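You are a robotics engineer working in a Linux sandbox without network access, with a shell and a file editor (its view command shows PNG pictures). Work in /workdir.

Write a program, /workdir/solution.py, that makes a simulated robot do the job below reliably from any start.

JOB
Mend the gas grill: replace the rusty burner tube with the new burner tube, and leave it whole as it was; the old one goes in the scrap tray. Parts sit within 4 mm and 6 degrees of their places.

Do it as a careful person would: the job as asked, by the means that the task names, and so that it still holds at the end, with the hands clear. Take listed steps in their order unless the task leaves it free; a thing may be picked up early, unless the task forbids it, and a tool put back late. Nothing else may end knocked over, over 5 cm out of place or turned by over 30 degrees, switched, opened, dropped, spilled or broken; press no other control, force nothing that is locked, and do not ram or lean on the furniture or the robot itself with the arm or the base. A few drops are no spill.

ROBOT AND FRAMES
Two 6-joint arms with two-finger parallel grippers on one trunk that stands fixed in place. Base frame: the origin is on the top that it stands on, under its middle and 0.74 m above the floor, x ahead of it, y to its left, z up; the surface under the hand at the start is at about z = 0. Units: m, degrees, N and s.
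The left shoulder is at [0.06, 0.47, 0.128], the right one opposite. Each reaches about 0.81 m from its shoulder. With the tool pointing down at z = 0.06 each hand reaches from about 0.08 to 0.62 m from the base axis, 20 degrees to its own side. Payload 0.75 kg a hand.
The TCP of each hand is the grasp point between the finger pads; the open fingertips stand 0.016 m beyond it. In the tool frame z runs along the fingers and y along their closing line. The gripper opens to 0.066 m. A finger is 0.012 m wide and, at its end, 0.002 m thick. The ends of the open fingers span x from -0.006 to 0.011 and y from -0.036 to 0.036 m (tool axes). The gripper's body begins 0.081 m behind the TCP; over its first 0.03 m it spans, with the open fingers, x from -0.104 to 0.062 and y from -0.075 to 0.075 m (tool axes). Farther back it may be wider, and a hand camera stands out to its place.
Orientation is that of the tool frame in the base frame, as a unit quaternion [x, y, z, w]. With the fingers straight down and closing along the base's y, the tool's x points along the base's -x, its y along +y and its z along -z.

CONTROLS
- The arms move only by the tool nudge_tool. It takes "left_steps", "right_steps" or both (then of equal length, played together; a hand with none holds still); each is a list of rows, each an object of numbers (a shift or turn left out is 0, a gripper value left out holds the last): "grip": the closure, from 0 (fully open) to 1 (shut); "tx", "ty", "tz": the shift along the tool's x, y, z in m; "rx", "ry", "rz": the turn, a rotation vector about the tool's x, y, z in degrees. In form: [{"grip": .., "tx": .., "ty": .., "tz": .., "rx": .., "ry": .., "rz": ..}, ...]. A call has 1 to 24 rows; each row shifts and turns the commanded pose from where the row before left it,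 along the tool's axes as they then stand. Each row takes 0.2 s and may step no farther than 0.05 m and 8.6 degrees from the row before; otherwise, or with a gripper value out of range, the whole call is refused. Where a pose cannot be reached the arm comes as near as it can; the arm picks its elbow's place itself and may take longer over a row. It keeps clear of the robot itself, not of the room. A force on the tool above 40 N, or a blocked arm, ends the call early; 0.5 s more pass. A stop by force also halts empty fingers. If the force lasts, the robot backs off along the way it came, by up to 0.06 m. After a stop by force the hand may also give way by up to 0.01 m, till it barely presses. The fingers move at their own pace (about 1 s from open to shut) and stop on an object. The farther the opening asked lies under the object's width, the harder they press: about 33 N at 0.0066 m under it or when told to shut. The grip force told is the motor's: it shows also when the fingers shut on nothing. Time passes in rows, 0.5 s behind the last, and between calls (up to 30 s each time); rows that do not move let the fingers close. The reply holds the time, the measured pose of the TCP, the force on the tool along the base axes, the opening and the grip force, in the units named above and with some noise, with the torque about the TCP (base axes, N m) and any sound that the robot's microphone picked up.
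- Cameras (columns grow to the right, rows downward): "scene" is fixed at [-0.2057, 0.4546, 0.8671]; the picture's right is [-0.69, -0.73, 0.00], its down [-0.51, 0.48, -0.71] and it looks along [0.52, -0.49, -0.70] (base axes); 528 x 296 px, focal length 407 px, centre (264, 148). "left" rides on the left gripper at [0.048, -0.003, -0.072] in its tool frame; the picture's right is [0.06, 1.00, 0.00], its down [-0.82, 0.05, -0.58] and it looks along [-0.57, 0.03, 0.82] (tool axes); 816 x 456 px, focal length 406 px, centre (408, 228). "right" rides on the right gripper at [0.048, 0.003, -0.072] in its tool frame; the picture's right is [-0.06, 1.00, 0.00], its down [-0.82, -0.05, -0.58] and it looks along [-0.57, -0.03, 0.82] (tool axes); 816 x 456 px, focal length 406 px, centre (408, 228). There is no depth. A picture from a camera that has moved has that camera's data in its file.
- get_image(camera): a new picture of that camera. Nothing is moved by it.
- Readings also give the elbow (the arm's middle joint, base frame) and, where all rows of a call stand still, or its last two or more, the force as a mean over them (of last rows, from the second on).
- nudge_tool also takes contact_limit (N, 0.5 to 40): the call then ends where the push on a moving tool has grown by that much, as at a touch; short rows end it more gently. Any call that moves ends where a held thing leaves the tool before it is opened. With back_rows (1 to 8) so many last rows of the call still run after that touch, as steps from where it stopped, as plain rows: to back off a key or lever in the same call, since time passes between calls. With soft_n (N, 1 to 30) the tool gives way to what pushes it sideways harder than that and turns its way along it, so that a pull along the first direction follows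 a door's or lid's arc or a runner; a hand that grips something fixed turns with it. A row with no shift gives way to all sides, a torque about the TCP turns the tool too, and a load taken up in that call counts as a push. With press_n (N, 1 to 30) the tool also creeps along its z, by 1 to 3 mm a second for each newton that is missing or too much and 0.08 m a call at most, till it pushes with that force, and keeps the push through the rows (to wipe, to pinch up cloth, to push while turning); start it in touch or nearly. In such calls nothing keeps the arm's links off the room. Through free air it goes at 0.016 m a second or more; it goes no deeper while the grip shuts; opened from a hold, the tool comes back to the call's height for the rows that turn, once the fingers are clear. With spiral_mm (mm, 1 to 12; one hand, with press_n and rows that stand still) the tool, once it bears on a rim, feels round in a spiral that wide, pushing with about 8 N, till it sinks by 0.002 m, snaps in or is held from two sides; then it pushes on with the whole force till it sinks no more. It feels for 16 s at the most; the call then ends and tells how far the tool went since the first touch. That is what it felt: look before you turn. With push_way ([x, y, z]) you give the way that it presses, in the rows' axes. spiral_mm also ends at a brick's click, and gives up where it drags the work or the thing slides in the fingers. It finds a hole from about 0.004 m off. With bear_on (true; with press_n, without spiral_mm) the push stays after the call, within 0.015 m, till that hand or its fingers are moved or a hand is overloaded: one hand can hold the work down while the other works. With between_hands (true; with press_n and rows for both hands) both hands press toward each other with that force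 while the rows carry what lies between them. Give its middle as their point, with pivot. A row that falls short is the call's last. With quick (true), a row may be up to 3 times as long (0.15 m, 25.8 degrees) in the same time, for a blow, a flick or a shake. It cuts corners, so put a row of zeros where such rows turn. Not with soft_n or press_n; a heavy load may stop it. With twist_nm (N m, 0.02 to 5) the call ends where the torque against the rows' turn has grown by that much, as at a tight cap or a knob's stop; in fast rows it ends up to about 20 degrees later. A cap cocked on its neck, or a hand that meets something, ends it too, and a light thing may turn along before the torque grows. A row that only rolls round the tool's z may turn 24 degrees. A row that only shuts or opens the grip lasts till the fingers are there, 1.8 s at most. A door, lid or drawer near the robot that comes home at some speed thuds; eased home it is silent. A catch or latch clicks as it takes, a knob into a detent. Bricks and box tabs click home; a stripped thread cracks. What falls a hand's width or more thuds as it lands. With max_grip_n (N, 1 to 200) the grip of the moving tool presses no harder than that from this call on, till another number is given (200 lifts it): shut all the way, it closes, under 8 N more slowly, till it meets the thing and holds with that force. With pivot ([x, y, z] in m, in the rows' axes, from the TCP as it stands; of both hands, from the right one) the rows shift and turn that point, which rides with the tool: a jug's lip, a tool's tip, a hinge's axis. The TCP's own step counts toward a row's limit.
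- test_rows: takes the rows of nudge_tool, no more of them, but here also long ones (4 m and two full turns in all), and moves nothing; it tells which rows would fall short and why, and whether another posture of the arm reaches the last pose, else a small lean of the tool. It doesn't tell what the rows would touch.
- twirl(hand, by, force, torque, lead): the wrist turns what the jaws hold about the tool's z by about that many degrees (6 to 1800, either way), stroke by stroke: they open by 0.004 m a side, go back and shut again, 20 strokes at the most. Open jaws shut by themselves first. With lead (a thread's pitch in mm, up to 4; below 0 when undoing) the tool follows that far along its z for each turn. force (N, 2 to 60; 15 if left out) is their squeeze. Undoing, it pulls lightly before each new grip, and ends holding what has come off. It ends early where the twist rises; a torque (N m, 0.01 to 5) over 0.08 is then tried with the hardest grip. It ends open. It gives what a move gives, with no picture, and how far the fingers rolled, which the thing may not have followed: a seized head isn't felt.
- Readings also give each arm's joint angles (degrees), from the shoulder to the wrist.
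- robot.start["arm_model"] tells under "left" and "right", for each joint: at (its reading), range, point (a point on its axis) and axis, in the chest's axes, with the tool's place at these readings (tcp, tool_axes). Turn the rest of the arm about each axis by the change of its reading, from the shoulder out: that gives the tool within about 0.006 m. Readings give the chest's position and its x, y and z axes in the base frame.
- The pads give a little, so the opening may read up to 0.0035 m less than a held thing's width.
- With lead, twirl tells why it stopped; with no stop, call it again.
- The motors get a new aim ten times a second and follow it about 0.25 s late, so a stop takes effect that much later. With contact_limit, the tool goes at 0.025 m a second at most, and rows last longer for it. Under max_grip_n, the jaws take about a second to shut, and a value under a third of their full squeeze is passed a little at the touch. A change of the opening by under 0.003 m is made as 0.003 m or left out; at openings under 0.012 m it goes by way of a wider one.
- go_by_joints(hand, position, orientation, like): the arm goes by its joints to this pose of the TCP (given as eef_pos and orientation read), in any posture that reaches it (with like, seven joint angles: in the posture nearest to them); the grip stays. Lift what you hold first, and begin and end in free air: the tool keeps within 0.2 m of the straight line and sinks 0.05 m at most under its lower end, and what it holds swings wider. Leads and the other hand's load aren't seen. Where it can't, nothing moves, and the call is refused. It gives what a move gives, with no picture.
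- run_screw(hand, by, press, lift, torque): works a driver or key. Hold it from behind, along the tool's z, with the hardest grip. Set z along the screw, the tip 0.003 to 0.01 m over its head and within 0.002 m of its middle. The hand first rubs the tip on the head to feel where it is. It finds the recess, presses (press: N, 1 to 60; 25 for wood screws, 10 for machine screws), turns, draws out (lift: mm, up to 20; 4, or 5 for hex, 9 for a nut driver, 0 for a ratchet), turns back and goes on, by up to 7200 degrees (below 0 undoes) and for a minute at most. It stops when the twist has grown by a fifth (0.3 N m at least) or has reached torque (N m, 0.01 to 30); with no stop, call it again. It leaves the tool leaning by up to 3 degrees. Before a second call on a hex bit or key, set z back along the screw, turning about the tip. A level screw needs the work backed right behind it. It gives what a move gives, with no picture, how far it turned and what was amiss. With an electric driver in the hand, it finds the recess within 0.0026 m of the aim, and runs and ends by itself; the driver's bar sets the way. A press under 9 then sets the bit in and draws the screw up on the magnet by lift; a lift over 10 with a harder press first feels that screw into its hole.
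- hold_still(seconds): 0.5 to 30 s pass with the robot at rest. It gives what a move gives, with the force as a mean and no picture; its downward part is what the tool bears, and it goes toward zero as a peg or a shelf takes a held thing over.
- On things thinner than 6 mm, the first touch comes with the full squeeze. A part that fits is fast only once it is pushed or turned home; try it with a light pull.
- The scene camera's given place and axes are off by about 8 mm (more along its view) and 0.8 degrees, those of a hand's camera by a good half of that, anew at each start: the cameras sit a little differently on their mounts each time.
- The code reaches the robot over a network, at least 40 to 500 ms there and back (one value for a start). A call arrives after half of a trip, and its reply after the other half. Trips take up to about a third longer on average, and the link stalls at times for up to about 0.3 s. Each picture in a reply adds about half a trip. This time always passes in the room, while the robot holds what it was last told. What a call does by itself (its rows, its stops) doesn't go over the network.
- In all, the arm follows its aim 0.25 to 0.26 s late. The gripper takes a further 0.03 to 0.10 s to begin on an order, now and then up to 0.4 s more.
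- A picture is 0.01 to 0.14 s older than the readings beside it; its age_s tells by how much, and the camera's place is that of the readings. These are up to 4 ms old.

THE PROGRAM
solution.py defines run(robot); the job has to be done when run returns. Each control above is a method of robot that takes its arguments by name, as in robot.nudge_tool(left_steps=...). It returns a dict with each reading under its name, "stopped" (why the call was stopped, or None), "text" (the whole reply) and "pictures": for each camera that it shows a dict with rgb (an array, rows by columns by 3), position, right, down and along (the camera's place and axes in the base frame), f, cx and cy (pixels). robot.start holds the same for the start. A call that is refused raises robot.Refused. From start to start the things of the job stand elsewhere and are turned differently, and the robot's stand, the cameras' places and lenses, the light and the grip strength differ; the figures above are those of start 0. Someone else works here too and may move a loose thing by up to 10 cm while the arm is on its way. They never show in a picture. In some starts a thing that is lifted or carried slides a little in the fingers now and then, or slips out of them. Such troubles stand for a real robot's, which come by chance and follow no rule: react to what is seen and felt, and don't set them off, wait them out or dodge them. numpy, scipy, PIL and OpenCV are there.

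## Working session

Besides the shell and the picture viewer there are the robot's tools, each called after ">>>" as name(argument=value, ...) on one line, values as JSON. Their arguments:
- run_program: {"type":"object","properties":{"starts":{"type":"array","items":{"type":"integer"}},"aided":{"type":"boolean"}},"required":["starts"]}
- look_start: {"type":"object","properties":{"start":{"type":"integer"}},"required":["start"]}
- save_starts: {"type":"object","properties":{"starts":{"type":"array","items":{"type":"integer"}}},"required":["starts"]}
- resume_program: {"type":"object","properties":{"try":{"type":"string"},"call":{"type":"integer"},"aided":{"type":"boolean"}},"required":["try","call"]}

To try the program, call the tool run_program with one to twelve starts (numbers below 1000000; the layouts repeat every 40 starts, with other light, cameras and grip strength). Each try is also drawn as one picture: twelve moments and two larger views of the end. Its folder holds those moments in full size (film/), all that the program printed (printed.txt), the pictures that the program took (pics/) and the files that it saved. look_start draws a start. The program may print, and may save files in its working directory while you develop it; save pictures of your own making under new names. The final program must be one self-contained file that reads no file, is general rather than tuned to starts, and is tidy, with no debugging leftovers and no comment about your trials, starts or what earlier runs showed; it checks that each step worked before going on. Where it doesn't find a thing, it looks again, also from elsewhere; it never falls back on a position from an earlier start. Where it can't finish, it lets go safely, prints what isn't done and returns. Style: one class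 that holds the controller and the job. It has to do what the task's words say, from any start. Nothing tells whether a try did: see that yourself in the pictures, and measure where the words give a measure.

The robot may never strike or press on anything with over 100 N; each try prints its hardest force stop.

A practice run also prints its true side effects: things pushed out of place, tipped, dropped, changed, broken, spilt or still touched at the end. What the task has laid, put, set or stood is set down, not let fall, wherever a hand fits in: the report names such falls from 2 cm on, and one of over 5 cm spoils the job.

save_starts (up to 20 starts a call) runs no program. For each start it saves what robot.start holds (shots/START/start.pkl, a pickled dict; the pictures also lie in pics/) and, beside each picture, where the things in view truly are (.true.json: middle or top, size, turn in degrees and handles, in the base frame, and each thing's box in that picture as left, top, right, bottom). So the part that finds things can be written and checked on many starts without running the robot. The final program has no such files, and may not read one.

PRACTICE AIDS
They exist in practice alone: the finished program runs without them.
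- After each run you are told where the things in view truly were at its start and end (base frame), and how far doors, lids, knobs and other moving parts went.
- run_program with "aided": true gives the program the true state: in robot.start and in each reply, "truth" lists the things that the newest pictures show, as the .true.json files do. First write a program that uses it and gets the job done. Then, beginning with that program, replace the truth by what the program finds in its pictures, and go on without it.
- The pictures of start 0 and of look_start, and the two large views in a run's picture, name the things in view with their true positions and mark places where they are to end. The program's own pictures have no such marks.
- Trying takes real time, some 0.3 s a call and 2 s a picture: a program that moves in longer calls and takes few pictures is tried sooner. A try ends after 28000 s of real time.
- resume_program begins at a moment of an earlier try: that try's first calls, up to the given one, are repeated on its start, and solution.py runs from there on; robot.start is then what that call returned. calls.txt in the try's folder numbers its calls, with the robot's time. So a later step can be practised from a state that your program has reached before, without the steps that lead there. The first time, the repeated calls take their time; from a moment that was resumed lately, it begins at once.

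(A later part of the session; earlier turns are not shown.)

```bash
cd /workdir; cat src/40_choose.py src/50_run.py; cat dev/devtail.py
```

```text
    # ------------------------------------------------------------ choosing a way

    def boxes(self, *leave_out, fittings=True):
        """What stands on the table, each thing as poses and sizes of boxes."""
        things = [thing for thing in self.parts + [self.tray]
                  if thing.pose is not None and not any(thing is other for other in leave_out)]
        return (ROBOT_BOXES + [(self.grill, size) for size in GRILL_BOXES[:None if fittings else 1]]
                + [(thing.pose, thing.size) for thing in things])

    def surroundings(self, part, pose):
        """The crowding map for a hand that works on the part at pose; None within the grill."""
        if self.in_grill(pose):
            return None
        in_tray = over(self.tray.pose, self.tray.size, pose)
        return crowding_map(self.boxes(part, self.tray if in_tray else None), self.bare)

    def efforts(self, arm, part, poses):
        """For poses that lie near each other and all grasps, what it costs to take or set the part."""
        costs = self.surroundings(part, poses[0])
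        total = effort(arm, part, poses, part.grasps, costs)
        if costs is None:
            return total + IMPOSSIBLE * ~part.narrow
        cells = map_cells(apply(poses, part.outline))
        roofed = footprints([(self.grill, size) for size in GRILL_BOXES])[cells[..., 1], cells[..., 0]]
        return total + IMPOSSIBLE * roofed.any(-1)[:, None]

    def parking(self, arm, part, costs, count):
        """Places on the table and their costs; those ahead of the shoulder are out of the way."""
        poses, crowded = table_spots(part, [arm], costs, count)
        x, y = (poses[:, :2, 3] - arm.shoulder[:2]).T
        return poses, crowded + 4 * np.maximum(np.abs(y) - 0.05, 0) + 3 * np.maximum(x - 0.3, 0)

    def goals(self, arm, part, place, costs):
        """Poses that put the part in its place, and their costs for each grasp."""
        if place == TABLE:
            poses, extra = self.parking(arm, part, costs, 1000)
            return poses, effort(arm, part, poses, part.grasps, costs) + extra[:, None]
        if place == SEAT:
            poses = (self.grill @ part.seat)[None]
            return poses, self.efforts(arm, part, poses)
        x, askew, yaw = np.array(list(product((-0.02, 0, 0.02), (-6, 0, 6), (0, 180)))).T
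        poses = flattened(self.tray.pose) @ shift(x, 0, 0.004) @ turn("z", askew + yaw)
        return poses, self.efforts(arm, part, poses) + ((x / 0.02) ** 2 + (askew / 8) ** 2)[:, None]

    def plan(self, part, place):
        """The next move of the part: straight to its place, or to where it can be taken anew."""
        costs = crowding_map(self.boxes(part), self.bare)
        takes, sets, ways = {}, {}, []
        for arm in self.arms:
            takes[arm.name] = (self.efforts(arm, part, part.pose[None])[0] + part.awkward
                               + part.shunned[arm.name])
            poses, sets[arm.name] = self.goals(arm, part, place, costs)
            ways.append(cheapest(arm, part, poses, part.grasps, takes[arm.name] + sets[arm.name],
                                 costs, place))
        easiest = min(take.min() for take in takes.values())
        if easiest > 4 and abs(part.pose[2, 3]) < 0.01 and not self.lies_at(part, TRAY):
            drag = self.plan_drag(part)
            if drag.cost + HANDOVER_COST < easiest:
                return drag
        for first, second in product(self.arms, self.arms):
            onward = sets[second.name].min(0) + part.awkward + part.shunned[second.name] + HANDOVER_COST
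            if takes[first.name].min() + onward.min() + 1 < min(way.cost for way in ways):
                poses, extra = table_spots(part, (first, second), costs, 1500)
                extra += (effort(second, part, poses, part.grasps, costs) + onward).min(1)
                total = (takes[first.name] + effort(first, part, poses, part.grasps, costs)
                         + extra[:, None])
                ways.append(cheapest(first, part, poses, part.grasps, total, costs, TABLE))
        return min(ways, key=lambda way: way.cost)

    def plan_drag(self, part):
        """A grasp anywhere on the part, to slide it over the table to where it can be lifted."""
        costs = crowding_map(self.boxes(part), self.bare)
        x, y = np.array([(x, y) for x, y in product(np.arange(-5, 6) * 0.02, repeat=2)
                         if 0.01 < np.hypot(x, y) < 0.11]).T
        poses = shift(x, y) @ part.pose
        extra = np.min([effort(arm, part, poses, part.grasps, costs) + part.awkward
                        + part.shunned[arm.name] for arm in self.arms], axis=(0, 2))
        extra += (crowding(costs, apply(poses, part.outline)) + 10 * np.hypot(x, y)
                  + crowding(crowding_map(self.boxes(part, fittings=False), self.bare),
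                             apply(shift(x / 2, y / 2) @ part.pose, part.outline)) / 4)
        awkward = np.resize(part.awkward, len(part.drags)) / 2 + 10 * norm(part.drags[:, :2, 3], axis=1)
        ways = []
        for arm in self.arms:
            total = effort(arm, part, np.array([part.pose, *poses]), part.drags, costs)
            total = (total[0] + total[1:]) / 2 + awkward + extra[:, None]
            i, j = np.unravel_index(total.argmin(), total.shape)
            ways.append(SimpleNamespace(cost=total[i, j], arm=arm, grasp=part.drags[j], goal=poses[i],
                                        place=ASIDE))
        return min(ways, key=lambda way: way.cost)

    def plan_retreat(self, part):
        """A way to the table for a part that is in the hand already."""
        arm, grasps = part.way.arm, part.way.grasp[None]
        costs = crowding_map(self.boxes(part), self.bare)
        poses, extra = self.parking(arm, part, costs, 20000)
        total = effort(arm, part, poses, grasps, costs) + extra[:, None]
        return cheapest(arm, part, poses, grasps, total, costs, TABLE)

    @staticmethod
    def shun(part):
        """Make the grasp that has failed, and those like it, dearer for that arm."""
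        part.shunned[part.way.arm.name] += [2.0 * (gap(grasp, part.way.grasp)[1] < 10)
                                            for grasp in part.grasps]

def run(robot):
    job = GrillRepair(robot)
    try:
        job.mend()
    except (Stuck, robot.Refused, np.linalg.LinAlgError) as trouble:
        print(f"Stopped: {trouble}.")
        print("Not done:", ", ".join(f"{part.name} to the {place}" for part, place in job.todo))
    job.stand_clear()

import pickle as _pk, time as _tm, traceback as _tb, sys as _sys
np.set_printoptions(suppress=True,linewidth=220,precision=1)
LOG=[]; STATE={}; TXT=[]; NOTES=[]
def out(*a): TXT.append(' '.join(str(x) for x in a))
_fit=fit
def fit(view,model,pose,frame,sigma,reaches,start=np.zeros(6)):
    r=_fit(view,model,pose,frame,sigma,reaches,start)
    if hasattr(view,'rec'):
        k=len(model); old=view.rec['fits'].get(k)
        if old is None or r.merit>old['merit']: view.rec['fits'][k]=dict(model=model.astype(np.float32),pose=r.pose,merit=r.merit,share=r.share,hits=r.hits)
    return r
class Spy:
    def __init__(s,robot): s.r=robot; s.start=robot.start; s.Refused=robot.Refused; s.n=0; s.truth=None; s.t=0
    def __getattr__(s,name):
        def call(**kw):
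            s.n+=1; r=getattr(s.r,name)(**kw)
            if name=='get_image': s.truth=r.get('truth')
            else:
                s.t=r.get('t')
                x=[l for l in r['text'].split('\n') if not l.startswith(('t:','left_','right_','chest','left joints','right joints','stops so far'))]
                if x or r['stopped']: out('   !',s.n,name,r['stopped'],x); NOTES.append('!%d:%s'%(s.n,(r['stopped'] or x[0])[:24]))
            return r
        return call
def dif(A,B):
    v=to_vector(inv(A)@B); return np.r_[v[:3]*1e3,np.degrees(v[3:])]
def xyz(T): return '(%.3f %.3f %.3f yaw %.0f tilt %.1f)'%(*T[:3,3],yaw_of(T),tilt_of(T))
def gname(g):
    return '(%+.0f p%.0f r%.0f y%.0f)'%(np.degrees(np.arctan2(-g[1,0],-g[0,0])),np.degrees(np.arcsin(-g[2,0])),np.degrees(np.arcsin(g[2,1])),1e3*(g@shift(z=0.008))[1,3])
NAMES={'grate':'grill grate','heat shield':'heat shield','rusty tube':'rusty burner tube','new tube':'burner tube','scrap tray':'scrap tray'}
class Dev(GrillRepair):
    def say(s,*a): out(f'[{s.robot.n} v{len(LOG)-1}]',*a)
    def note(s,t): NOTES.append(f'{s.robot.n}:{t}')
    def true(s,p):
        ts=[t for t in s.robot.truth or [] if t['name']==NAMES[p.name] and 'centre' in t]
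        if not ts or p.pose is None: return ''
        c=(p.pose@[0,0,p.size[2]/2,1])[:3]; t=min(ts,key=lambda t:norm(c-t['centre']))
        return 'TRUE err %s yaw %.0f tilt %s'%((c-t['centre'])*1e3,(yaw_of(p.pose)-t['yaw']+90)%180-90,t.get('tilt'))
    def fits(s): return ' '.join('%.2f/%.0f'%(f['share'],f['hits']) for k,f in LOG[-1]['fits'].items() if k!=48)
    def picture(self,camera):
        v=super().picture(camera)
        v.rec=dict(n=self.robot.n,cam=camera,pose=v.pose,tool=None,joints=None,f=v.f,centre=v.centre,fits={},truth=self.robot.truth,op=self.reply.get(camera+'_opening',0),t=self.robot.t)
        LOG.append(v.rec); return v
    def place_view(s,v):
        super().place_view(v)
        v.rec.update(pose=v.pose,tool=v.tool,joints=v.joints)
    def survey(s,v):
        s.say('calibrated',xyz(s.grill),s.left.offset,s.right.offset)
        super().survey(v); STATE.update(bare=s.bare.copy(),grill=s.grill,tray=s.tray.pose,new=s.new.pose,arms=s.arms)
    def plan(s,p,pl,*a,**k):
        w=super().plan(p,pl,*a,**k); s.say('PLAN',p.name,pl,'->',w.place,w.arm.name,'%.1f'%w.cost,gname(w.grasp),xyz(w.goal)); return w
    def recognise(s,v,p,*a,**k):
        old=p.pose; r=super().recognise(v,p,*a,**k)
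        s.say('recognise',p.name,r,s.fits(),xyz(p.pose) if r else '',dif(old,p.pose) if r and old is not None else '',s.true(p) if r else '')
        if not r and old is not None: s.note('unseen '+p.name[:3])
        return r
    def see_in_hand(s,p,*a,**k):
        old=p.held; h=p.way.arm; v=super().see_in_hand(p,*a,**k)
        s.say(' in hand',s.fits(),'op %.4f'%s.opening(h),'slide',dif(old,p.held),'skew %.1f'%p.skew,'at',dif(s.grill@p.seat,alike(p,p.pose,s.grill@p.seat)) if over(s.grill,RIM,p.pose) else xyz(p.pose),'F',np.array(s.reply[h.name+'_ft_force']),s.true(p))
        if not p.seen: s.note('blind '+p.name[:3])
        return v
    def grill_stays(s,v,*a,**k):
        g=super().grill_stays(v,*a,**k); f=LOG[-1]['fits'].get(len(OTHER_HALF)); s.say(' grill_stays',g,s.fits(),dif(s.grill@shift(0.084,0,0.12),f['pose']@shift(0.084,0,0.12)))
        if not g: s.note('grill?')
        return g
    def search_grill(s):
        old=s.grill; super().search_grill(); s.say('search_grill',s.fits(),dif(old,s.grill),dif(old,LOG[-1]['fits'][len(OTHER_HALF)]['pose']))
    def tray_stays(s,v,*a,**k):
        g=super().tray_stays(v,*a,**k); s.say(' tray_stays',g,s.fits(),'%.2f'%share_of(yellowness(v,s.tray.pose)))
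        if not g: s.note('tray?')
        return g
    def follow(s,h,poses,touching=False):
        r=super().follow(h,poses,touching)
        if touching: R=s.grill[:3,:3].T; s.say('  touch miss(grill axes)',R@(s.tool(h)[:3,3]-poses[-1][:3,3])*1e3,np.degrees(R@Rotation.from_matrix(s.tool(h)[:3,:3]@poses[-1][:3,:3].T).as_rotvec()),'F',R@np.array(s.reply[h.name+'_ft_force']))
        return r
    def lies_at(s,p,pl,*a,**k):
        r=super().lies_at(p,pl,*a,**k); s.say('lies_at',p.name,pl,r,dif(s.grill@p.seat,alike(p,p.pose,s.grill@p.seat)) if pl==SEAT and s.in_grill(p.pose) else ''); return r
    def drag(s,p):
        s.note('drag '+p.name[:3]); super().drag(p); s.say('drag',xyz(p.pose))
    def plan_retreat(s,p):
        w=super().plan_retreat(p); s.note('retreat '+p.name[:3]); s.say('RETREAT',p.name,'%.1f'%w.cost,xyz(w.goal)); return w
    def still_there(s,p):
        r=super().still_there(p)
        if not r and p.seen: s.note('moved '+p.name[:3])
        return r
    def grip(s,p):
        r=super().grip(p); s.say('grip',r,s.fits(),'op %.4f'%s.opening(p.way.arm))
        if not r: s.note('nogrip '+p.name[:3])
        return r
    def slide_in(s,*a):
        s.say('slide_in'); n=len(LOG); r=super().slide_in(*a); s.note('slide%d'%(len(LOG)-n)); return r
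    def glide(s,h,g,step=0.004,touching=False):
        r=super().glide(h,g,step,touching)
        if step==0.002 and not touching: s.say('  step miss',s.grill[:3,:3].T@(s.tool(h)[:3,3]-g[:3,3])*1e3)
        return r
    def seat(s,p,*a,**k):
        r=super().seat(p,*a,**k); s.say('seat',r)
        if not r: s.note('noseat '+p.name[:3])
        return r
    def settle(s,h,g,*a,**k):
        n=s.robot.n; r=super().settle(h,g,*a,**k); s.say('  settle',s.robot.n-n,(s.tool(h)[:3,3]-g[:3,3])*1e3,'%.2f'%gap(s.tool(h),g)[1]); return r
def run(robot):
    x=Dev(Spy(robot)); t0=_tm.time()
    try: x.mend(); end='DONE'
    except Exception as e: out(_tb.format_exc()); end='FAIL '+repr(e)
    try: x.stand_clear()
    except Exception as e: out(_tb.format_exc()); end+=' FAIL2 '+repr(e)
    line=f"{end} calls {x.robot.n} views {len(LOG)} t {x.robot.t} real {_tm.time()-t0:.0f} cpu {_tm.process_time():.0f} | "+', '.join(NOTES)
    out(line); print(line[:600]); open('log.txt','w').write('\n'.join(TXT)+'\n')
    _pk.dump(LOG,open('log.pkl','wb')); _pk.dump(STATE,open('state.pkl','wb'))
```

```bash
cd /workdir; cat src/45_job.py
```

```text
    # ------------------------------------------------------------ taking a part

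    @staticmethod
    def shaft(part, pose, grasp, start=None, end=None):
        """TCP poses that move the part from start to end above pose; None is the carrying height."""
        top = max(CARRY_HEIGHT - pose[2, 3], STRAIGHT_RISE + 0.01)
        start, end = (top if rise is None else rise for rise in (start, end))
        steps = np.sin(np.linspace(0, np.pi / 2, 4 + int(abs(end - start) / 0.007))[1:]) ** 2
        lean = best_lean(part.way.arm, part, pose, grasp)
        return lifted(part.way.arm, part, pose, lean, start + steps * (end - start)) @ grasp

    def above(self, part, pose, grasp):
        return self.shaft(part, pose, grasp)[-1]

    def withdraw(self, part):
        """Stop pressing, open the fingers just clear of the part and draw them up."""
        arm = part.way.arm
        self.refresh()
        self.glide(arm, self.tool(arm), touching=True)
        self.set_opening(arm, part.spread)
        part.held = None
        self.follow(arm, self.shaft(part, part.pose, inv(part.pose) @ self.tool(arm), 0))
        self.set_opening(arm, FULL_OPENING)

    def still_there(self, part):
        """Look whether the part lies about where the hand expects it."""
        before = part.pose
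        if (self.recognise(self.look(part.way.arm), part, before[:3, 3], 0.12)
                and np.less(gap(before, part.pose), (0.013, 8)).all()):
            return True
        self.grill_seen &= not self.in_grill(before)
        return False

    def grip(self, part):
        """From just over the part, bring the fingers round it and shut them; tell if they hold it."""
        arm, grasp = part.way.arm, part.way.grasp
        if not (self.settle(arm, raised(part.pose, STRAIGHT_RISE - 0.005) @ grasp, 0.0015, 0.004)
                and self.settle(arm, part.pose @ grasp, 0.001, 0.0012)
                and gap(self.tool(arm), part.pose @ grasp)[0] < 0.004):
            return False
        hold(part, inv(self.tool(arm)) @ part.pose)
        self.set_opening(arm, 0)
        return abs(self.opening(arm) - part.width) < 0.004

    def take(self, part):
        """Go to the part, looking at it from high and from low, and grip it; tell if that worked."""
        arm, grasp = part.way.arm, part.way.grasp
        self.make_room(arm)
        if not self.swing(arm, self.above(part, part.pose, grasp)):
            self.shun(part)
            return False
        if not self.still_there(part):
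            return False
        self.set_opening(arm, part.spread)
        way_up = self.shaft(part, part.pose, grasp, STRAIGHT_RISE)
        if not self.follow(arm, self.shaft(part, part.pose, grasp, None, STRAIGHT_RISE)):
            self.shun(part)
        elif not self.still_there(part):
            self.follow(arm, way_up)
            self.set_opening(arm, FULL_OPENING)
            return False
        elif self.grip(part):
            part.lay = part.pose
            return True
        else:
            self.shun(part)
        self.withdraw(part)
        return False

    def lift(self, part):
        """Raise the gripped part to the carrying height. Where it first sat is its seat."""
        self.see_in_hand(part)
        part.lay = part.pose
        if part.untouched and sits(part, self.grill @ part.seat, 0.004, 0.0055):
            for user in (self.old, self.new) if part is self.old else (part,):
                user.seat = inv(self.grill) @ part.lay
        part.untouched = False
        self.carry(part, self.shaft(part, part.lay, inv(part.held), 0))
        self.see_in_hand(part)
        self.settle(part.way.arm, self.above(part, part.lay, part.aloft), 0.003, 0.003)
        self.check_hold(part)

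    def check_hold(self, part):
        if self.opening(part.way.arm) < 0.7 * part.width or "left the tool" in str(self.reply["stopped"]):
            raise Lost

    def carry(self, part, poses, touching=False):
        arrived = self.follow(part.way.arm, poses, touching)
        self.check_hold(part)
        return arrived

    # ------------------------------------------------------------ putting a part down

    def drag(self, part):
        arm = part.way.arm
        self.glide(arm, raised(part.way.goal, 0.001) @ part.grasp, touching=True)
        part.pose = self.tool(arm) @ part.held

    def bring_over(self, part, goal):
        """Swing the held part over goal; return whether it got there."""
        arm = part.way.arm
        self.refresh()
        return any(self.carry(part, arc(arm, self.tool(arm), self.above(part, goal, part.aloft)))
                   for _ in range(2))

    def set_down(self, part, goal):
        """Lower the part onto the table or into the tray; return whether it got there."""
        arm = part.way.arm
        if not self.carry(part, self.shaft(part, goal, part.aloft, None, 0.015)):
            return False
        self.see_in_hand(part)
        self.glide(arm, raised(goal, -0.001) @ part.grasp, 0.003, touching=True)
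        part.pose = self.tool(arm) @ inv(part.grasp)
        return part.pose[2, 3] < goal[2, 3] + 0.012

    def slide_in(self, part, goal):
        """Lower the grate into its pocket; return whether it sits.

        Where it lands on a wall, it is pushed toward its low side, which the other wall stops.
        """
        arm, aim = part.way.arm, np.zeros(3)
        for _ in range(5):
            for rise in (0.021, 0.015, 0.011, -0.001):
                self.glide(arm, shift(*aim) @ raised(goal, rise) @ part.grasp, 0.002, touching=rise < 0)
            for pushes_left in (2, 1, 0):
                seated, height = self.feels_seated(part, goal), part.pose[2, 3] - goal[2, 3]
                if seated and height < 0.0025:
                    return True
                lean = (part.pose[:3, 2] - goal[:3, 2]) * (1, 1, 0)
                downhill = lean / (norm(lean) + 0.001)
                if not (pushes_left and part.seen and height < 0.006 and sits(part, goal, 0.012, 0.012)):
                    break
                pressed = raised(self.tool(arm), -height - 0.001)
                self.carry(part, [shift(*downhill * push) @ pressed for push in PUSH], True)
            aim += 0.0015 * downhill
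            self.glide(arm, raised(self.tool(arm), STRAIGHT_RISE))
            if not self.well_held(part):
                break
        return False

    def fit_in(self, part, goal):
        """Lower the part onto its supports, feeling round for them; return whether it sits."""
        arm = part.way.arm
        circle = [shift(0.003 * np.cos(a), 0.003 * np.sin(a)) for a in np.linspace(0, 4 * np.pi, 19)]
        for x, y in ((0, 0), (0, 0.002), (0, -0.002), (0.002, 0), (-0.002, 0)):
            if not self.settle(arm, goal @ shift(x, y, part.entry) @ part.grasp, 0.0007, 0.002):
                break
            self.glide(arm, goal @ shift(x, y, -0.003) @ part.grasp, 0.002, touching=True)
            if self.feels_seated(part, goal):
                return True
            self.carry(part, raised(goal, -0.004) @ np.array(circle + [shift()] * 2) @ part.grasp, True)
            if self.feels_seated(part, goal):
                return True
            self.glide(arm, raised(self.tool(arm), STRAIGHT_RISE))
            if not self.well_held(part):
                break
        self.check_hold(part)
        return False

    def feels_seated(self, part, goal):
        self.check_hold(part)
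        self.see_in_hand(part)
        return part.seen and sits(part, goal, 0.0055)

    def well_held(self, part):
        self.check_hold(part)
        self.see_in_hand(part)
        return part.seen and part.skew < MOST_SKEW

    def seat(self, part, goal):
        """From above its seat, lower the part into it; return whether it may be let go."""
        self.settle(part.way.arm, self.above(part, goal, part.aloft), 0.001, 0.003)
        return (self.carry(part, self.shaft(part, goal, part.aloft, None, STRAIGHT_RISE))
                and self.well_held(part)
                and (self.slide_in if part is self.grate else self.fit_in)(part, goal))

    def lay_down(self, part):
        """From above the goal of its way, lower the part to it; return whether it rests there."""
        view, goal = self.see_in_hand(part), part.way.goal
        if part.way.place == SEAT:
            self.grill_seen = self.grill_stays(view) and part.skew < MOST_SKEW and self.seat(part, goal)
            return self.grill_seen
        if part.way.place == TRAY:
            self.tray.seen = self.tray_stays(view) and self.set_down(part, goal)
            return self.tray.seen
        return self.set_down(part, goal)

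    def put(self, part):
        """Carry the held part to the goal of its way and set it there, or else on the table."""
        for _ in range(4):
            if self.bring_over(part, part.way.goal) and self.lay_down(part):
                return
            if part.way.place == TABLE:
                self.bare &= footprints([(part.way.goal, part.size)]) == 0
            self.shun(part)
            part.pose = self.tool(part.way.arm) @ inv(part.aloft)
            if part.pose[2, 3] < CARRY_HEIGHT - 0.008:
                self.carry(part, self.shaft(part, part.pose, part.aloft, 0))
            part.way = self.plan_retreat(part)
        raise Stuck(f"the {part.name} cannot be set down")

    # ------------------------------------------------------------ the job

    def lies_at(self, part, place):
        if place == SEAT:
            return sits(part, self.grill @ part.seat, 0.0035)
        if place == TRAY:
            return all(over(self.tray.pose, self.tray.size, shift(*corner))
                       for corner in apply(part.pose, part.corners)) and part.pose[2, 3] < 0.012
        return part.pose[2, 3] < 0.02 and not self.in_grill(part.pose)

    def move(self, part):
        """Take the part along its way, and look where it has got to."""
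        arm = part.way.arm
        if not self.take(part):
            return
        try:
            if part.way.place == ASIDE:
                self.drag(part)
            else:
                self.lift(part)
                self.put(part)
            self.withdraw(part)
        except Lost:
            part.pose = self.tool(arm) @ inv(part.grasp)
            self.withdraw(part)
            if norm(part.pose[:2, 3] - part.lay[:2, 3]) < 0.03:
                part.pose = part.lay
        self.recognise(self.look(arm), part, part.pose[:3, 3], 0.12)
        self.tray.seen &= not over(self.tray.pose, self.tray.size, part.pose)

    def bring(self, part, place):
        """Move a part until it is seen to lie in its place."""
        for _ in range(14):
            if not self.grill_seen:
                self.search_grill()
            for thing in (self.tray, part):
                if not thing.seen:
                    self.search(thing)
            if self.lies_at(part, place):
                return
            part.way = self.plan(part, place)
            if part.way.cost > IMPOSSIBLE:
                raise Stuck(f"no arm can bring the {part.name} to the {place}")
            self.move(part)
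        raise Stuck(f"the {part.name} does not get to the {place}")

    def mend(self):
        for arm in self.arms:
            self.fold(arm)
        self.survey(self.calibrate())
        while self.todo:
            part, place = self.todo[0]
            if place == TRAY and self.in_grill(part.pose) and self.plan(part, TRAY).cost > 7:
                # The way to the tray is cramped; there is more room once the new tube is in.
                self.todo[:2] = (part, TABLE), self.todo[1], (part, TRAY)
            else:
                self.bring(part, place)
                self.todo.pop(0)

    def stand_clear(self):
        """Put back what a hand still holds, and draw both arms in."""
        for part in self.parts:
            if part.held is not None:
                with suppress(Lost):
                    self.bring_over(part, part.lay)
                    self.set_down(part, part.lay)
                self.withdraw(part)
        for arm in self.arms:
            self.fold(arm)
```

```bash
cd /workdir; ls; ls tries 2>/dev/null | tail -30; cat dev/sv.py; cat dev/w.sh; cat dev/s2.py
```

```text
dev
pics
runs
shots
solution.py
src
start0
# usage: sv.py cols scale [m] [n] run:idx[,idx] ...
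from nv import *
cols=int(sys.argv[1]); k=float(sys.argv[2]); ims=[]; cs=[(0,255,0),(255,0,255),(0,255,255),(255,128,0)]
for a in sys.argv[3:]:
    if ':' not in a: continue
    run,idx=a.split(':'); V=views(run)
    for i in map(int,idx.split(',')):
        v=full(V[i]); im=draw(v,[] if 'n' in sys.argv else [(f['model'],f['pose'],cs[j%4]) for j,f in enumerate(v.fits.values())],k,0.85,mask='m' in sys.argv)
        cv2.putText(im,f"{i} n{v.n} "+' '.join('%.2f'%f['share'] for f in v.fits.values()),(3,14),0,0.45,(255,255,0),1); ims.append(im)
mont(ims,cols)
# w.sh run from to
awk -v a=$2 -v b=$3 '{ if (match($0,/^\[[0-9]+/)) n=substr($0,2,RLENGTH-1)+0; else if ($1=="!") n=$2+0; if (n>=a && n<=b) print }' /workdir/runs/$1/log.txt | grep -v "lies_at .* False" | sed 's/; the commanded pose.*//; s/  */ /g' | cut -c1-${4:-200}
import sys,re,glob
for d in sorted(sum((glob.glob(f'/workdir/runs/{a}*') for a in sys.argv[1:]),[])):
    try: L=open(d+'/log.txt').read().split('\n')
    except: continue
    p=''; k=0
    for i,l in enumerate(L):
        m=re.search(r'PLAN (\w+)',l)
        if m: p=m[1]; k=0
        if 'left the tool' in l and l.startswith('   !'): print(d.split('/')[-1],p,'LOST after look',k,l[:60])
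        m=re.search(r'^\[(\d+) v\d+\]  in hand.*op ([\d.]+) slide \[(.*?)\]',l)
        if m:
            k+=1; v=[float(x) for x in m[3].split()]
            if (abs(v[2])>2.5 or abs(v[0])>3 or abs(v[1])>3 or max(map(abs,v[3:]))>5) and 'touch' not in L[i-1]: print(d.split('/')[-1],p,'call',m[1],'look',k,m[2],v)
```

```bash
cd /workdir; bash dev/w.sh 027_start124 100 175 220; echo; bash dev/w.sh 027_start129 115 150 220
```

```text
[102 v26] recognise heat shield True 0.94/113 (0.427 -0.012 0.076 yaw -66 tilt 0.2) [-0.6 -0.5 1.1 -0.1 0.2 0.1] TRUE err [-5.3 3.1 1.1] yaw 1 tilt 0
[105 v27] recognise heat shield True 0.95/137 (0.427 -0.012 0.076 yaw -66 tilt 0.2) [ 0.2 0.3 -0.2 0.1 0. -0. ] TRUE err [-5. 3. 0.8] yaw 1 tilt 0
[108 v27] settle 3 [ 0.1 0.2 -1.7] 0.16
[110 v27] settle 2 [ 0.1 -1. -0. ] 0.37
[111 v27] grip True 0.95/137 op 0.0557
[112 v28] in hand 0.93/129 op 0.0557 slide [ 0.8 0.5 0.6 0.2 -0.3 -0.1] skew 0.0 at [ 0.3 -0. 0.6 0. 0.1 0.1] F [-1.1 -0.6 6.1] TRUE err [-4.6 3.5 0.6] yaw 1 tilt 0
[115 v29] in hand 0.95/131 op 0.0557 slide [ 0. -0.1 0. -0.1 0.1 0. ] skew 0.0 at [-1. -0.1 61.8 -0.7 0.2 -0.1] F [ 0.1 0.8 -3.3] TRUE err [-4.9 3.3 0.3] yaw 1 tilt 1
[117 v29] settle 2 [-1. -0.1 -1.8] 0.28
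[120 v30] in hand 0.95/132 op 0.0557 slide [ 0. 0.1 -0.1 0.1 0.1 -0. ] skew 0.0 at (0.165 -0.210 0.147 yaw -15 tilt 1.1) F [-0.3 0.5 -1.6] TRUE err [-1.6 -1.1 0.2] yaw 1 tilt 1
[123 v31] in hand 0.93/129 op 0.0557 slide [-0.1 -0. -0. -0.1 0.1 0. ] skew 0.0 at (0.166 -0.203 0.016 yaw -15 tilt 0.3) F [-0.7 0.4 -0.4] TRUE err [-1.8 -1.7 -0.2] yaw 0 tilt 0
[125 v31] touch miss(grill axes) [-2.1 0.5 1.8] [ 0.2 0.1 -0.1] F [ 2.5 -2.4 9.5]
[126 v31] touch miss(grill axes) [ 0.2 -0.1 0.2] [-0.1 0. -0.2] F [ 0.1 0.6 -3.9]
[130 v32] recognise heat shield True 0.86/67 (0.164 -0.204 0.000 yaw -15 tilt 0.5) [-0.5 -1.2 -0.7 0.2 -0.2 0.1] TRUE err [-2.2 -1.9 0. ] yaw 1 tilt 0
[130 v32] lies_at heat shield table True 
[130 v32] PLAN rusty tube tray -> tray right 1.5 (+90 p18 r0 y0) (0.348 -0.432 0.004 yaw -89 tilt 0.0)
[130 v32] PLAN rusty tube tray -> tray right 1.5 (+90 p18 r0 y0) (0.348 -0.432 0.004 yaw -89 tilt 0.0)
[134 v33] recognise rusty tube True 0.90/138 (0.430 -0.010 0.047 yaw -66 tilt 0.5) [-0.8 -1. 0.8 -0.4 0.2 0.1] TRUE err [-6.2 3.7 1.8] yaw 1 tilt 0
[137 v34] recognise rusty tube True 0.94/174 (0.431 -0.010 0.046 yaw -66 tilt 0.5) [ 0.4 0.9 -0.8 0.2 0.2 -0.1] TRUE err [-5.3 3.6 1.1] yaw 1 tilt 0
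[139 v34] settle 2 [0.4 1.1 0.7] 0.19
[140 v34] settle 1 [ 0. -0.5 0.9] 0.20
[141 v34] grip True 0.94/174 op 0.0207
[142 v35] in hand 0.77/137 op 0.0207 slide [ 0.4 0. 4.3 -0.1 -0.3 -0. ] skew 0.0 at [ 0.5 -0.4 0.2 -0. 0.2 0. ] F [-0.8 -0.7 0.8] TRUE err [-5.2 2.7 1.2] yaw 1 tilt 0
 ! 144 nudge_tool stopped in row 13 (right hand): the held thing left the tool
[145 v35] touch miss(grill axes) [0.2 0.4 1.5] [ 0.1 -0. -0.1] F [ 0.9 -2.1 -1.5]
[149 v36] recognise rusty tube False 0.39/59 
[152 v37] recognise rusty tube False 0.38/107 
[155 v38] recognise rusty tube False 0.37/105 
[158 v39] recognise rusty tube False 0.40/115 
[161 v40] recognise rusty tube False 0.88/192 
[164 v41] recognise rusty tube False 0.35/78 
[167 v42] recognise rusty tube False 0.41/54 
[170 v43] recognise rusty tube False 0.80/209 
[175 v44] recognise rusty tube False 0.47/68 

[116 v29] in hand 0.93/126 op 0.0557 slide [ 0. 0. -0. -0. 0. 0.] skew 0.0 at (0.376 -0.444 0.016 yaw -105 tilt 0.3) F [ 1.1 0.6 -0.7] TRUE err [ 1.2 0.9 -1.1] yaw 0 tilt 0
[118 v29] touch miss(grill axes) [0.1 0.1 1.5] [ 0.3 0.1 -0.1] F [ 0. 0. -0.5]
[119 v29] touch miss(grill axes) [ 0.5 -0.5 0.3] [-0.1 0. -0.1] F [-1.2 2. -2.7]
[123 v30] recognise heat shield True 0.92/88 (0.375 -0.447 -0.001 yaw -105 tilt 0.3) [ 1.7 -0.2 -1.1 -0.3 -0.4 -0.1] TRUE err [ 1.6 0.5 -0.6] yaw -0 tilt 0
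[123 v30] lies_at heat shield table True 
[123 v30] PLAN rusty tube tray -> tray right 0.5 (+90 p14 r3 y-0) (0.349 -0.285 0.004 yaw -90 tilt 0.0)
[123 v30] PLAN rusty tube tray -> tray right 0.5 (+90 p14 r3 y-0) (0.349 -0.285 0.004 yaw -90 tilt 0.0)
[127 v31] recognise rusty tube True 0.91/156 (0.289 -0.008 0.046 yaw -86 tilt 0.3) [ 0.8 -0.8 -0.2 -0.3 0.1 0.1] TRUE err [-0.7 0.3 0.8] yaw -0 tilt 0
[130 v32] recognise rusty tube True 0.94/173 (0.289 -0.008 0.045 yaw -86 tilt 0.2) [-0. 0.3 -0.8 0.1 -0.2 0. ] TRUE err [-0.5 0.4 0.1] yaw -0 tilt 0
[132 v32] settle 2 [ 0.8 -0.7 -2. ] 0.31
[133 v32] settle 1 [ 0.3 -0.2 0.4] 0.31
[134 v32] grip True 0.94/173 op 0.0212
[135 v33] in hand 0.88/156 op 0.0212 slide [ 0.1 -0.4 1.4 0. 0.1 0.3] skew 0.0 at [ 0.7 -0.6 -0.9 -0.1 0.2 0.1] F [-0.7 0.3 6.5] TRUE err [-0.6 0.4 0.1] yaw -0 tilt 0
[138 v34] in hand 0.86/150 op 0.0207 slide [ 0.9 -0.4 0.5 -0.2 -3.9 0.4] skew 2.1 at [ 0.7 -3.9 96.5 -0.6 -4.3 -0.2] F [ 0.3 0.5 -3.2] TRUE err [-0.1 0. 0.5] yaw -0 tilt 5
[141 v34] settle 3 [-0.4 -0.2 -0.2] 0.08
 ! 142 nudge_tool stopped in row 11 (right hand): the held thing left the tool
[143 v34] touch miss(grill axes) [-0.1 0. -0. ] [ 0. 0. -0.] F [ 0. 0.2 -1.3]
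[147 v35] recognise rusty tube False 0.40/50 
[150 v36] recognise rusty tube False 0.34/97 
```

```bash
cd /workdir/dev; python sv.py 2 0.9 n 027_start124:34,35,36,37 027_start129:33,34,35,36
```

```text
(no output)
```

View /workdir/dev/a.png

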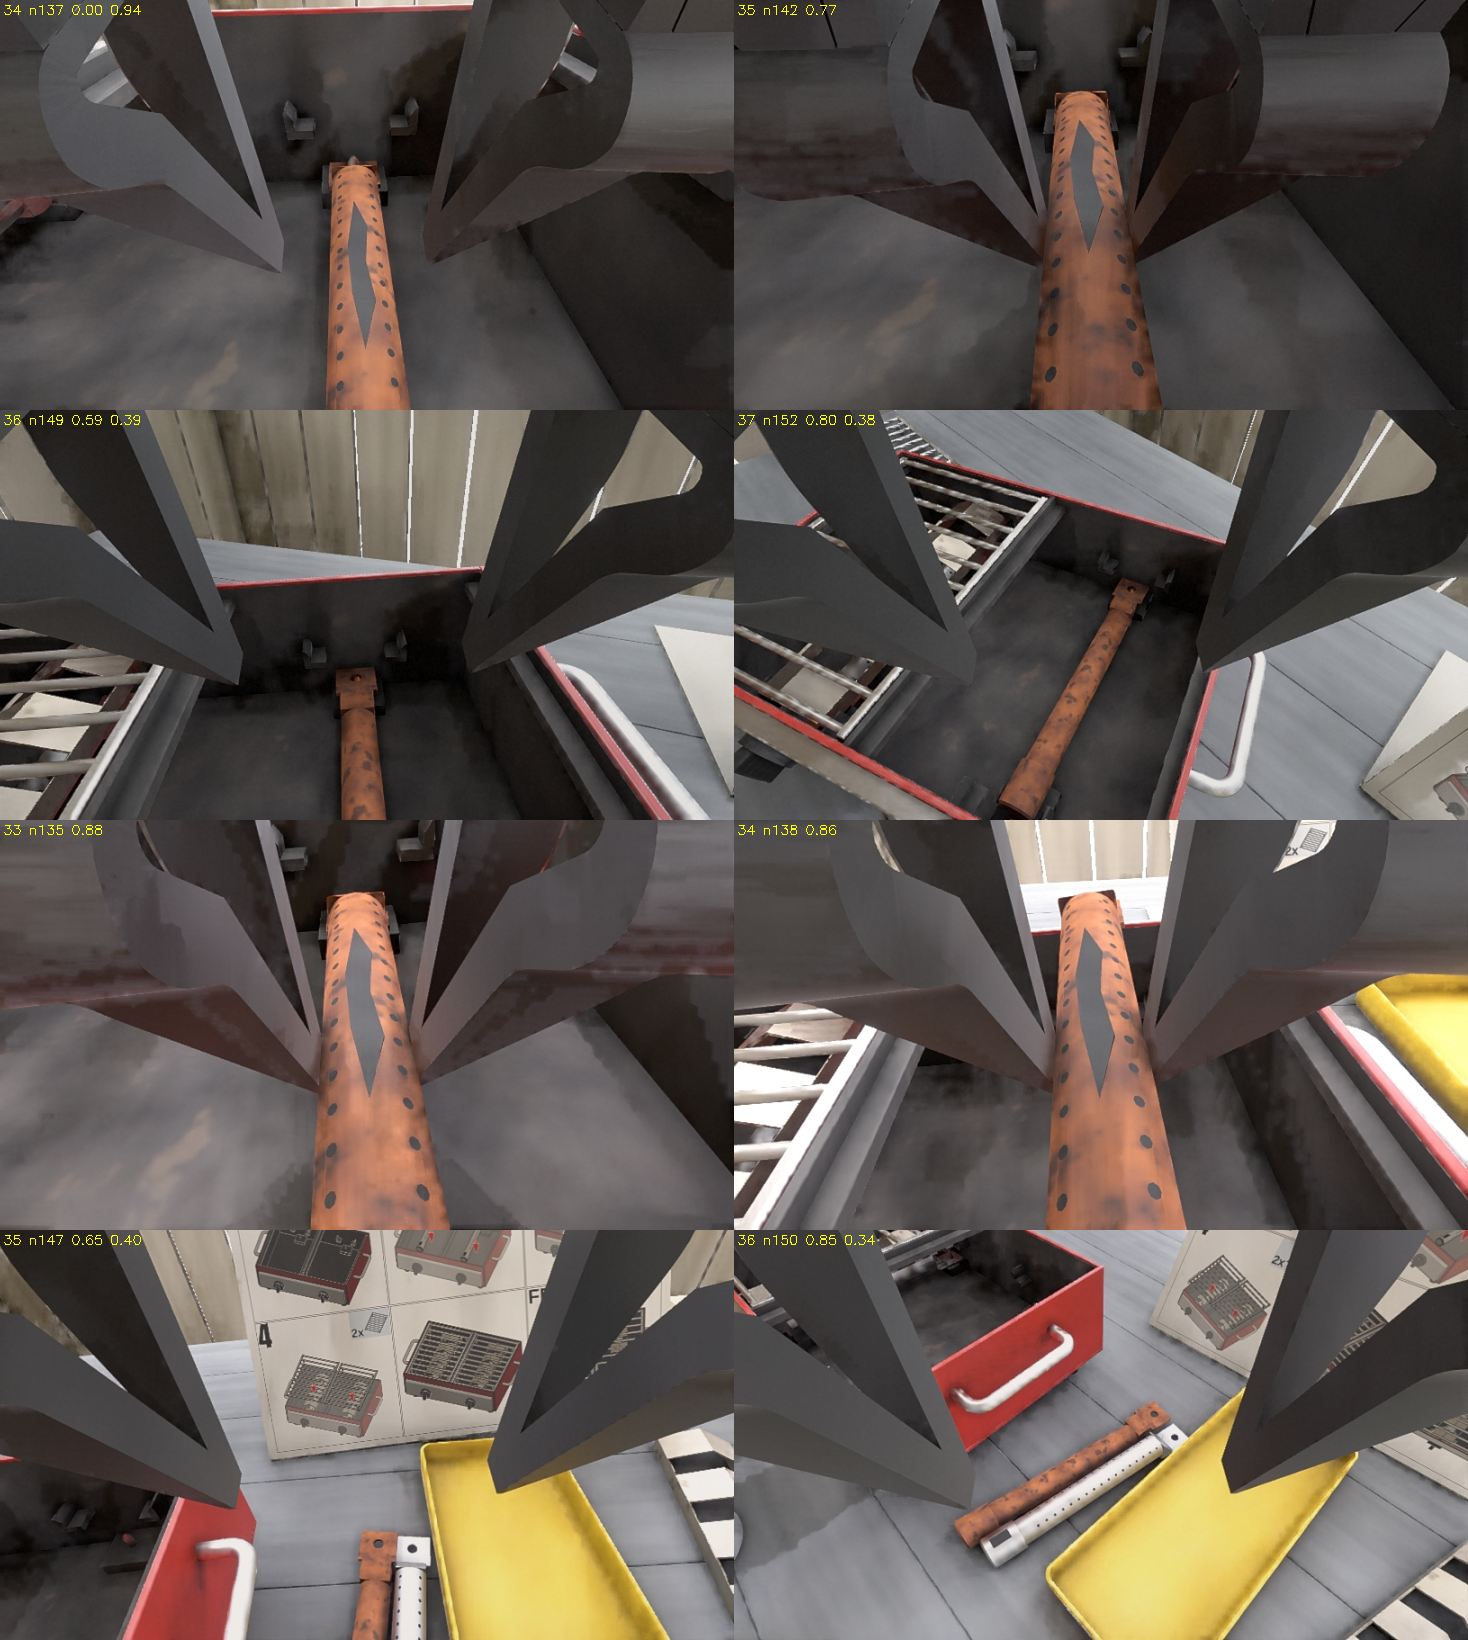

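```bash
cd /workdir; python dev/s2.py 01 02 | cut -c1-170; ls runs | tail -80 | tr '\n' ' '
```

```text
019_start42 grate call 79 look 3 0.0484 [-5.3, -0.0, -6.5, -0.1, -2.1, -0.0]
019_start42 heat call 110 look 3 0.0556 [-0.1, -0.1, -6.8, -0.8, 0.1, 0.1]
019_start42 heat call 282 look 3 0.0556 [0.0, -0.2, -5.4, -0.5, 0.2, 0.0]
019_start42 grate call 321 look 3 0.0484 [0.9, 0.0, -4.4, -0.4, 1.9, 0.2]
019_start45 heat call 127 look 1 0.0556 [0.1, -0.3, -7.0, -0.8, 0.0, -0.1]
019_start45 heat LOST after look 1    ! 138 nudge_tool stopped in row 10 (left hand): the held 
019_start45 rusty call 321 look 4 0.0205 [-0.9, -0.1, -2.6, 0.5, 6.5, -1.2]
019_start45 rusty call 326 look 1 0.0205 [0.5, 0.3, -2.7, 0.8, 0.9, -0.3]
019_start45 rusty call 382 look 1 0.0205 [-0.0, 2.4, -4.4, 7.4, -4.0, -1.6]
019_start45 grate call 520 look 3 0.0484 [6.2, 0.3, -6.4, 1.2, -1.3, -0.0]
019_start49 heat call 309 look 2 0.0558 [-0.0, -0.1, -4.7, -0.4, -0.1, -0.3]
019_start53 grate call 77 look 2 0.0483 [0.6, 0.1, -0.1, 0.3, -6.7, 0.3]
019_start53 rusty call 144 look 3 0.0208 [1.7, 0.4, -0.1, 0.4, -8.0, 0.1]
019_start53 rusty LOST after look 1    ! 170 nudge_tool stopped in row 11 (right hand): the held
019_start53 grate LOST after look 9    ! 374 nudge_tool stopped in row 6 (left hand): the held t
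019_start53 grate LOST after look 0    ! 377 nudge_tool stopped in row 10 (left hand): the held 
019_start53 grate LOST after look 7    ! 487 nudge_tool stopped in row 10 (left hand): the held 
019_start53 grate LOST after look 0    ! 490 nudge_tool stopped in row 14 (left hand): the held 
019_start62 heat call 112 look 3 0.0554 [-0.1, -0.2, -8.2, -0.9, 0.4, -0.2]
019_start62 rusty call 142 look 2 0.0208 [-9.8, -4.9, 6.3, -28.4, 48.0, -10.0]
019_start62 rusty LOST after look 1    ! 179 nudge_tool stopped in row 13 (right hand): the held
019_start65 grate call 400 look 12 0.0482 [4.2, 0.1, -0.3, -0.4, -0.7, -0.1]
019_start72 grate call 80 look 3 0.0484 [-4.4, -0.0, -4.2, 0.2, 3.1, 0.1]
019_start72 grate call 323 look 3 0.0484 [2.9, 0.1, -5.7, 0.6, -0.5, 0.1]
019_start72 grate LOST after look 0    ! 353 nudge_tool stopped in row 13 (left hand): the held 
020_start100 new call 167 look 1 0.0208 [0.5, -0.6, 2.7, 0.2, 0.5, -0.2]
020_start104 heat LOST after look 1    ! 103 nudge_tool stopped in row 9 (left hand): the held t
020_start104 new LOST after look 1    ! 253 nudge_tool stopped in row 22 (left hand): the held 
020_start104 grate LOST after look 1    ! 352 nudge_tool stopped in row 8 (left hand): the held t
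020_start84 grate LOST after look 2    ! 81 nudge_tool stopped in row 7 (left hand): the held th
020_start84 heat LOST after look 1    ! 201 nudge_tool stopped in row 11 (right hand): the held
020_start84 heat call 229 look 3 0.0556 [-0.1, -0.4, -4.2, -0.9, -0.1, -0.0]
020_start88 grate LOST after look 1    ! 270 nudge_tool stopped in row 14 (left hand): the held 
020_start92 grate call 81 look 3 0.0484 [-0.9, 0.1, -5.6, 0.5, 3.8, 0.2]
020_start94 grate call 82 look 3 0.0485 [-0.9, 0.2, -5.4, 0.1, 3.2, 0.2]
020_start94 new call 225 look 5 0.0207 [0.9, 1.2, -2.5, 4.3, -5.9, -0.6]
020_start94 heat call 294 look 2 0.0559 [-0.1, -0.2, -5.0, -0.4, -0.0, 0.3]
020_start94 grate call 337 look 3 0.0485 [-0.3, -0.1, -3.7, -0.2, 0.8, 0.4]
021_start106 rusty call 172 look 4 0.0206 [-1.1, 0.2, -0.7, 0.3, 5.1, 0.2]
021_start106 heat LOST after look 1    ! 267 nudge_tool stopped in row 9 (left hand): the held t
021_start107 grate LOST after look 3    ! 83 nudge_tool stopped in row 21 (left hand): the held t
021_start107 heat LOST after look 1    ! 278 nudge_tool stopped in row 11 (left hand): the held 
021_start107 heat call 303 look 3 0.0556 [-0.6, -2.4, -3.3, -1.9, -0.2, -0.5]
021_start107 grate call 339 look 3 0.0482 [-9.5, -0.3, -9.4, -1.4, 30.4, 0.5]
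021_start107 grate LOST after look 3    ! 342 nudge_tool stopped in row 11 (left hand): the held 
021_start111 grate LOST after look 2    ! 454 nudge_tool stopped in row 15 (left hand): the held 
021_start117 heat call 112 look 3 0.0557 [-0.0, 0.0, -2.9, -0.1, 0.2, 0.0]
021_start117 grate call 250 look 2 0.0485 [-0.1, -0.4, -4.3, -0.2, 0.5, 0.7]
021_start118 grate call 94 look 3 0.0485 [-0.2, -0.0, -6.9, -0.1, 0.3, 0.2]
021_start118 heat call 128 look 3 0.0556 [0.0, -0.7, -4.3, -2.4, -0.0, 0.0]
021_start118 heat call 237 look 3 0.0556 [-0.1, -0.8, -4.1, -3.1, 0.4, 0.0]
021_start118 grate call 276 look 3 0.0485 [-0.1, -0.2, -6.3, -0.4, 0.9, -0.0]
026_start111 grate LOST after look 28    ! 388 nudge_tool stopped in row 4 (left hand): the held t
026_start94 grate call 237 look 13 0.0485 [1.9, -0.0, -0.9, 0.1, -5.3, 0.2]
027_start122 heat LOST after look 1    ! 102 nudge_tool stopped in row 13 (left hand): the held 
027_start123 grate call 74 look 2 0.0464 [2.9, 0.0, -0.0, 0.2, -12.5, -0.2]
027_start124 rusty call 142 look 1 0.0207 [0.4, 0.0, 4.3, -0.1, -0.3, -0.0]
027_start124 rusty LOST after look 1    ! 144 nudge_tool stopped in row 13 (right hand): the held
027_start125 heat LOST after look 1    ! 105 nudge_tool stopped in row 8 (left hand): the held t
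027_start125 heat call 327 look 3 0.0558 [0.1, -0.3, -5.9, -0.4, 0.1, 0.0]
027_start126 new LOST after look 1    ! 172 nudge_tool stopped in row 8 (right hand): the held 
027_start127 new LOST after look 1    ! 171 nudge_tool stopped in row 18 (right hand): the held
027_start127 new LOST after look 1    ! 268 nudge_tool stopped in row 12 (left hand): the held 
027_start127 new call 293 look 3 0.0206 [2.6, -0.2, 0.4, 0.2, -11.1, 0.5]
027_start127 rusty LOST after look 1    ! 370 nudge_tool stopped in row 13 (left hand): the held 
027_start129 rusty LOST after look 2    ! 142 nudge_tool stopped in row 11 (right hand): the held
027_start130 new call 208 look 4 0.0206 [0.0, 2.9, 0.8, -18.5, -1.8, 0.5]
027_start130 new call 216 look 6 0.0206 [-0.5, -7.6, 0.0, 0.6, 0.8, 0.3]
027_start130 heat call 354 look 2 0.0557 [-0.7, -1.3, -3.6, -1.0, -0.3, -0.4]
027_start131 grate call 75 look 2 0.0465 [2.3, 0.3, -0.9, 0.9, -12.6, 0.3]
027_start131 grate call 276 look 2 0.0469 [3.6, 0.4, 0.1, 0.9, -19.2, -0.2]
027_start131 grate call 281 look 3 0.0458 [0.5, 0.7, 3.3, 2.5, 0.7, 0.6]
027_start131 grate LOST after look 1    ! 313 nudge_tool stopped in row 9 (left hand): the held t
013_start13 013_start22 013_start32 013_start7 014_start3 015_start3 016_start3 017_start13 017_start3 018_start0 018_start1 018_start10 018_start13 018_start18 018_start2 018_start21 018_start29 018_start32 018_start34 018_start7 018_start9 019_start40 019_start42 019_start45 019_start49 019_start53 019_start57 019_start58 019_start62 019_start65 019_start69 019_start72 019_start74 020_start100 020_start103 020_start104 020_start84 020_start86 020_start88 020_start91 020_start92 020_start94 020_start95 020_start96 020_start99 021_start106 021_start107 021_start108 021_start109 021_start110 021_start111 021_start113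 021_start115 021_start116 021_start117 021_start118 021_start119 022_start111 023_start111 024_start111 025_start106 025_start111 025_start115 025_start94 026_start106 026_start111 026_start115 026_start94 027_start120 027_start121 027_start122 027_start123 027_start124 027_start125 027_start126 027_start127 027_start128 027_start129 027_start130 027_start131 
```

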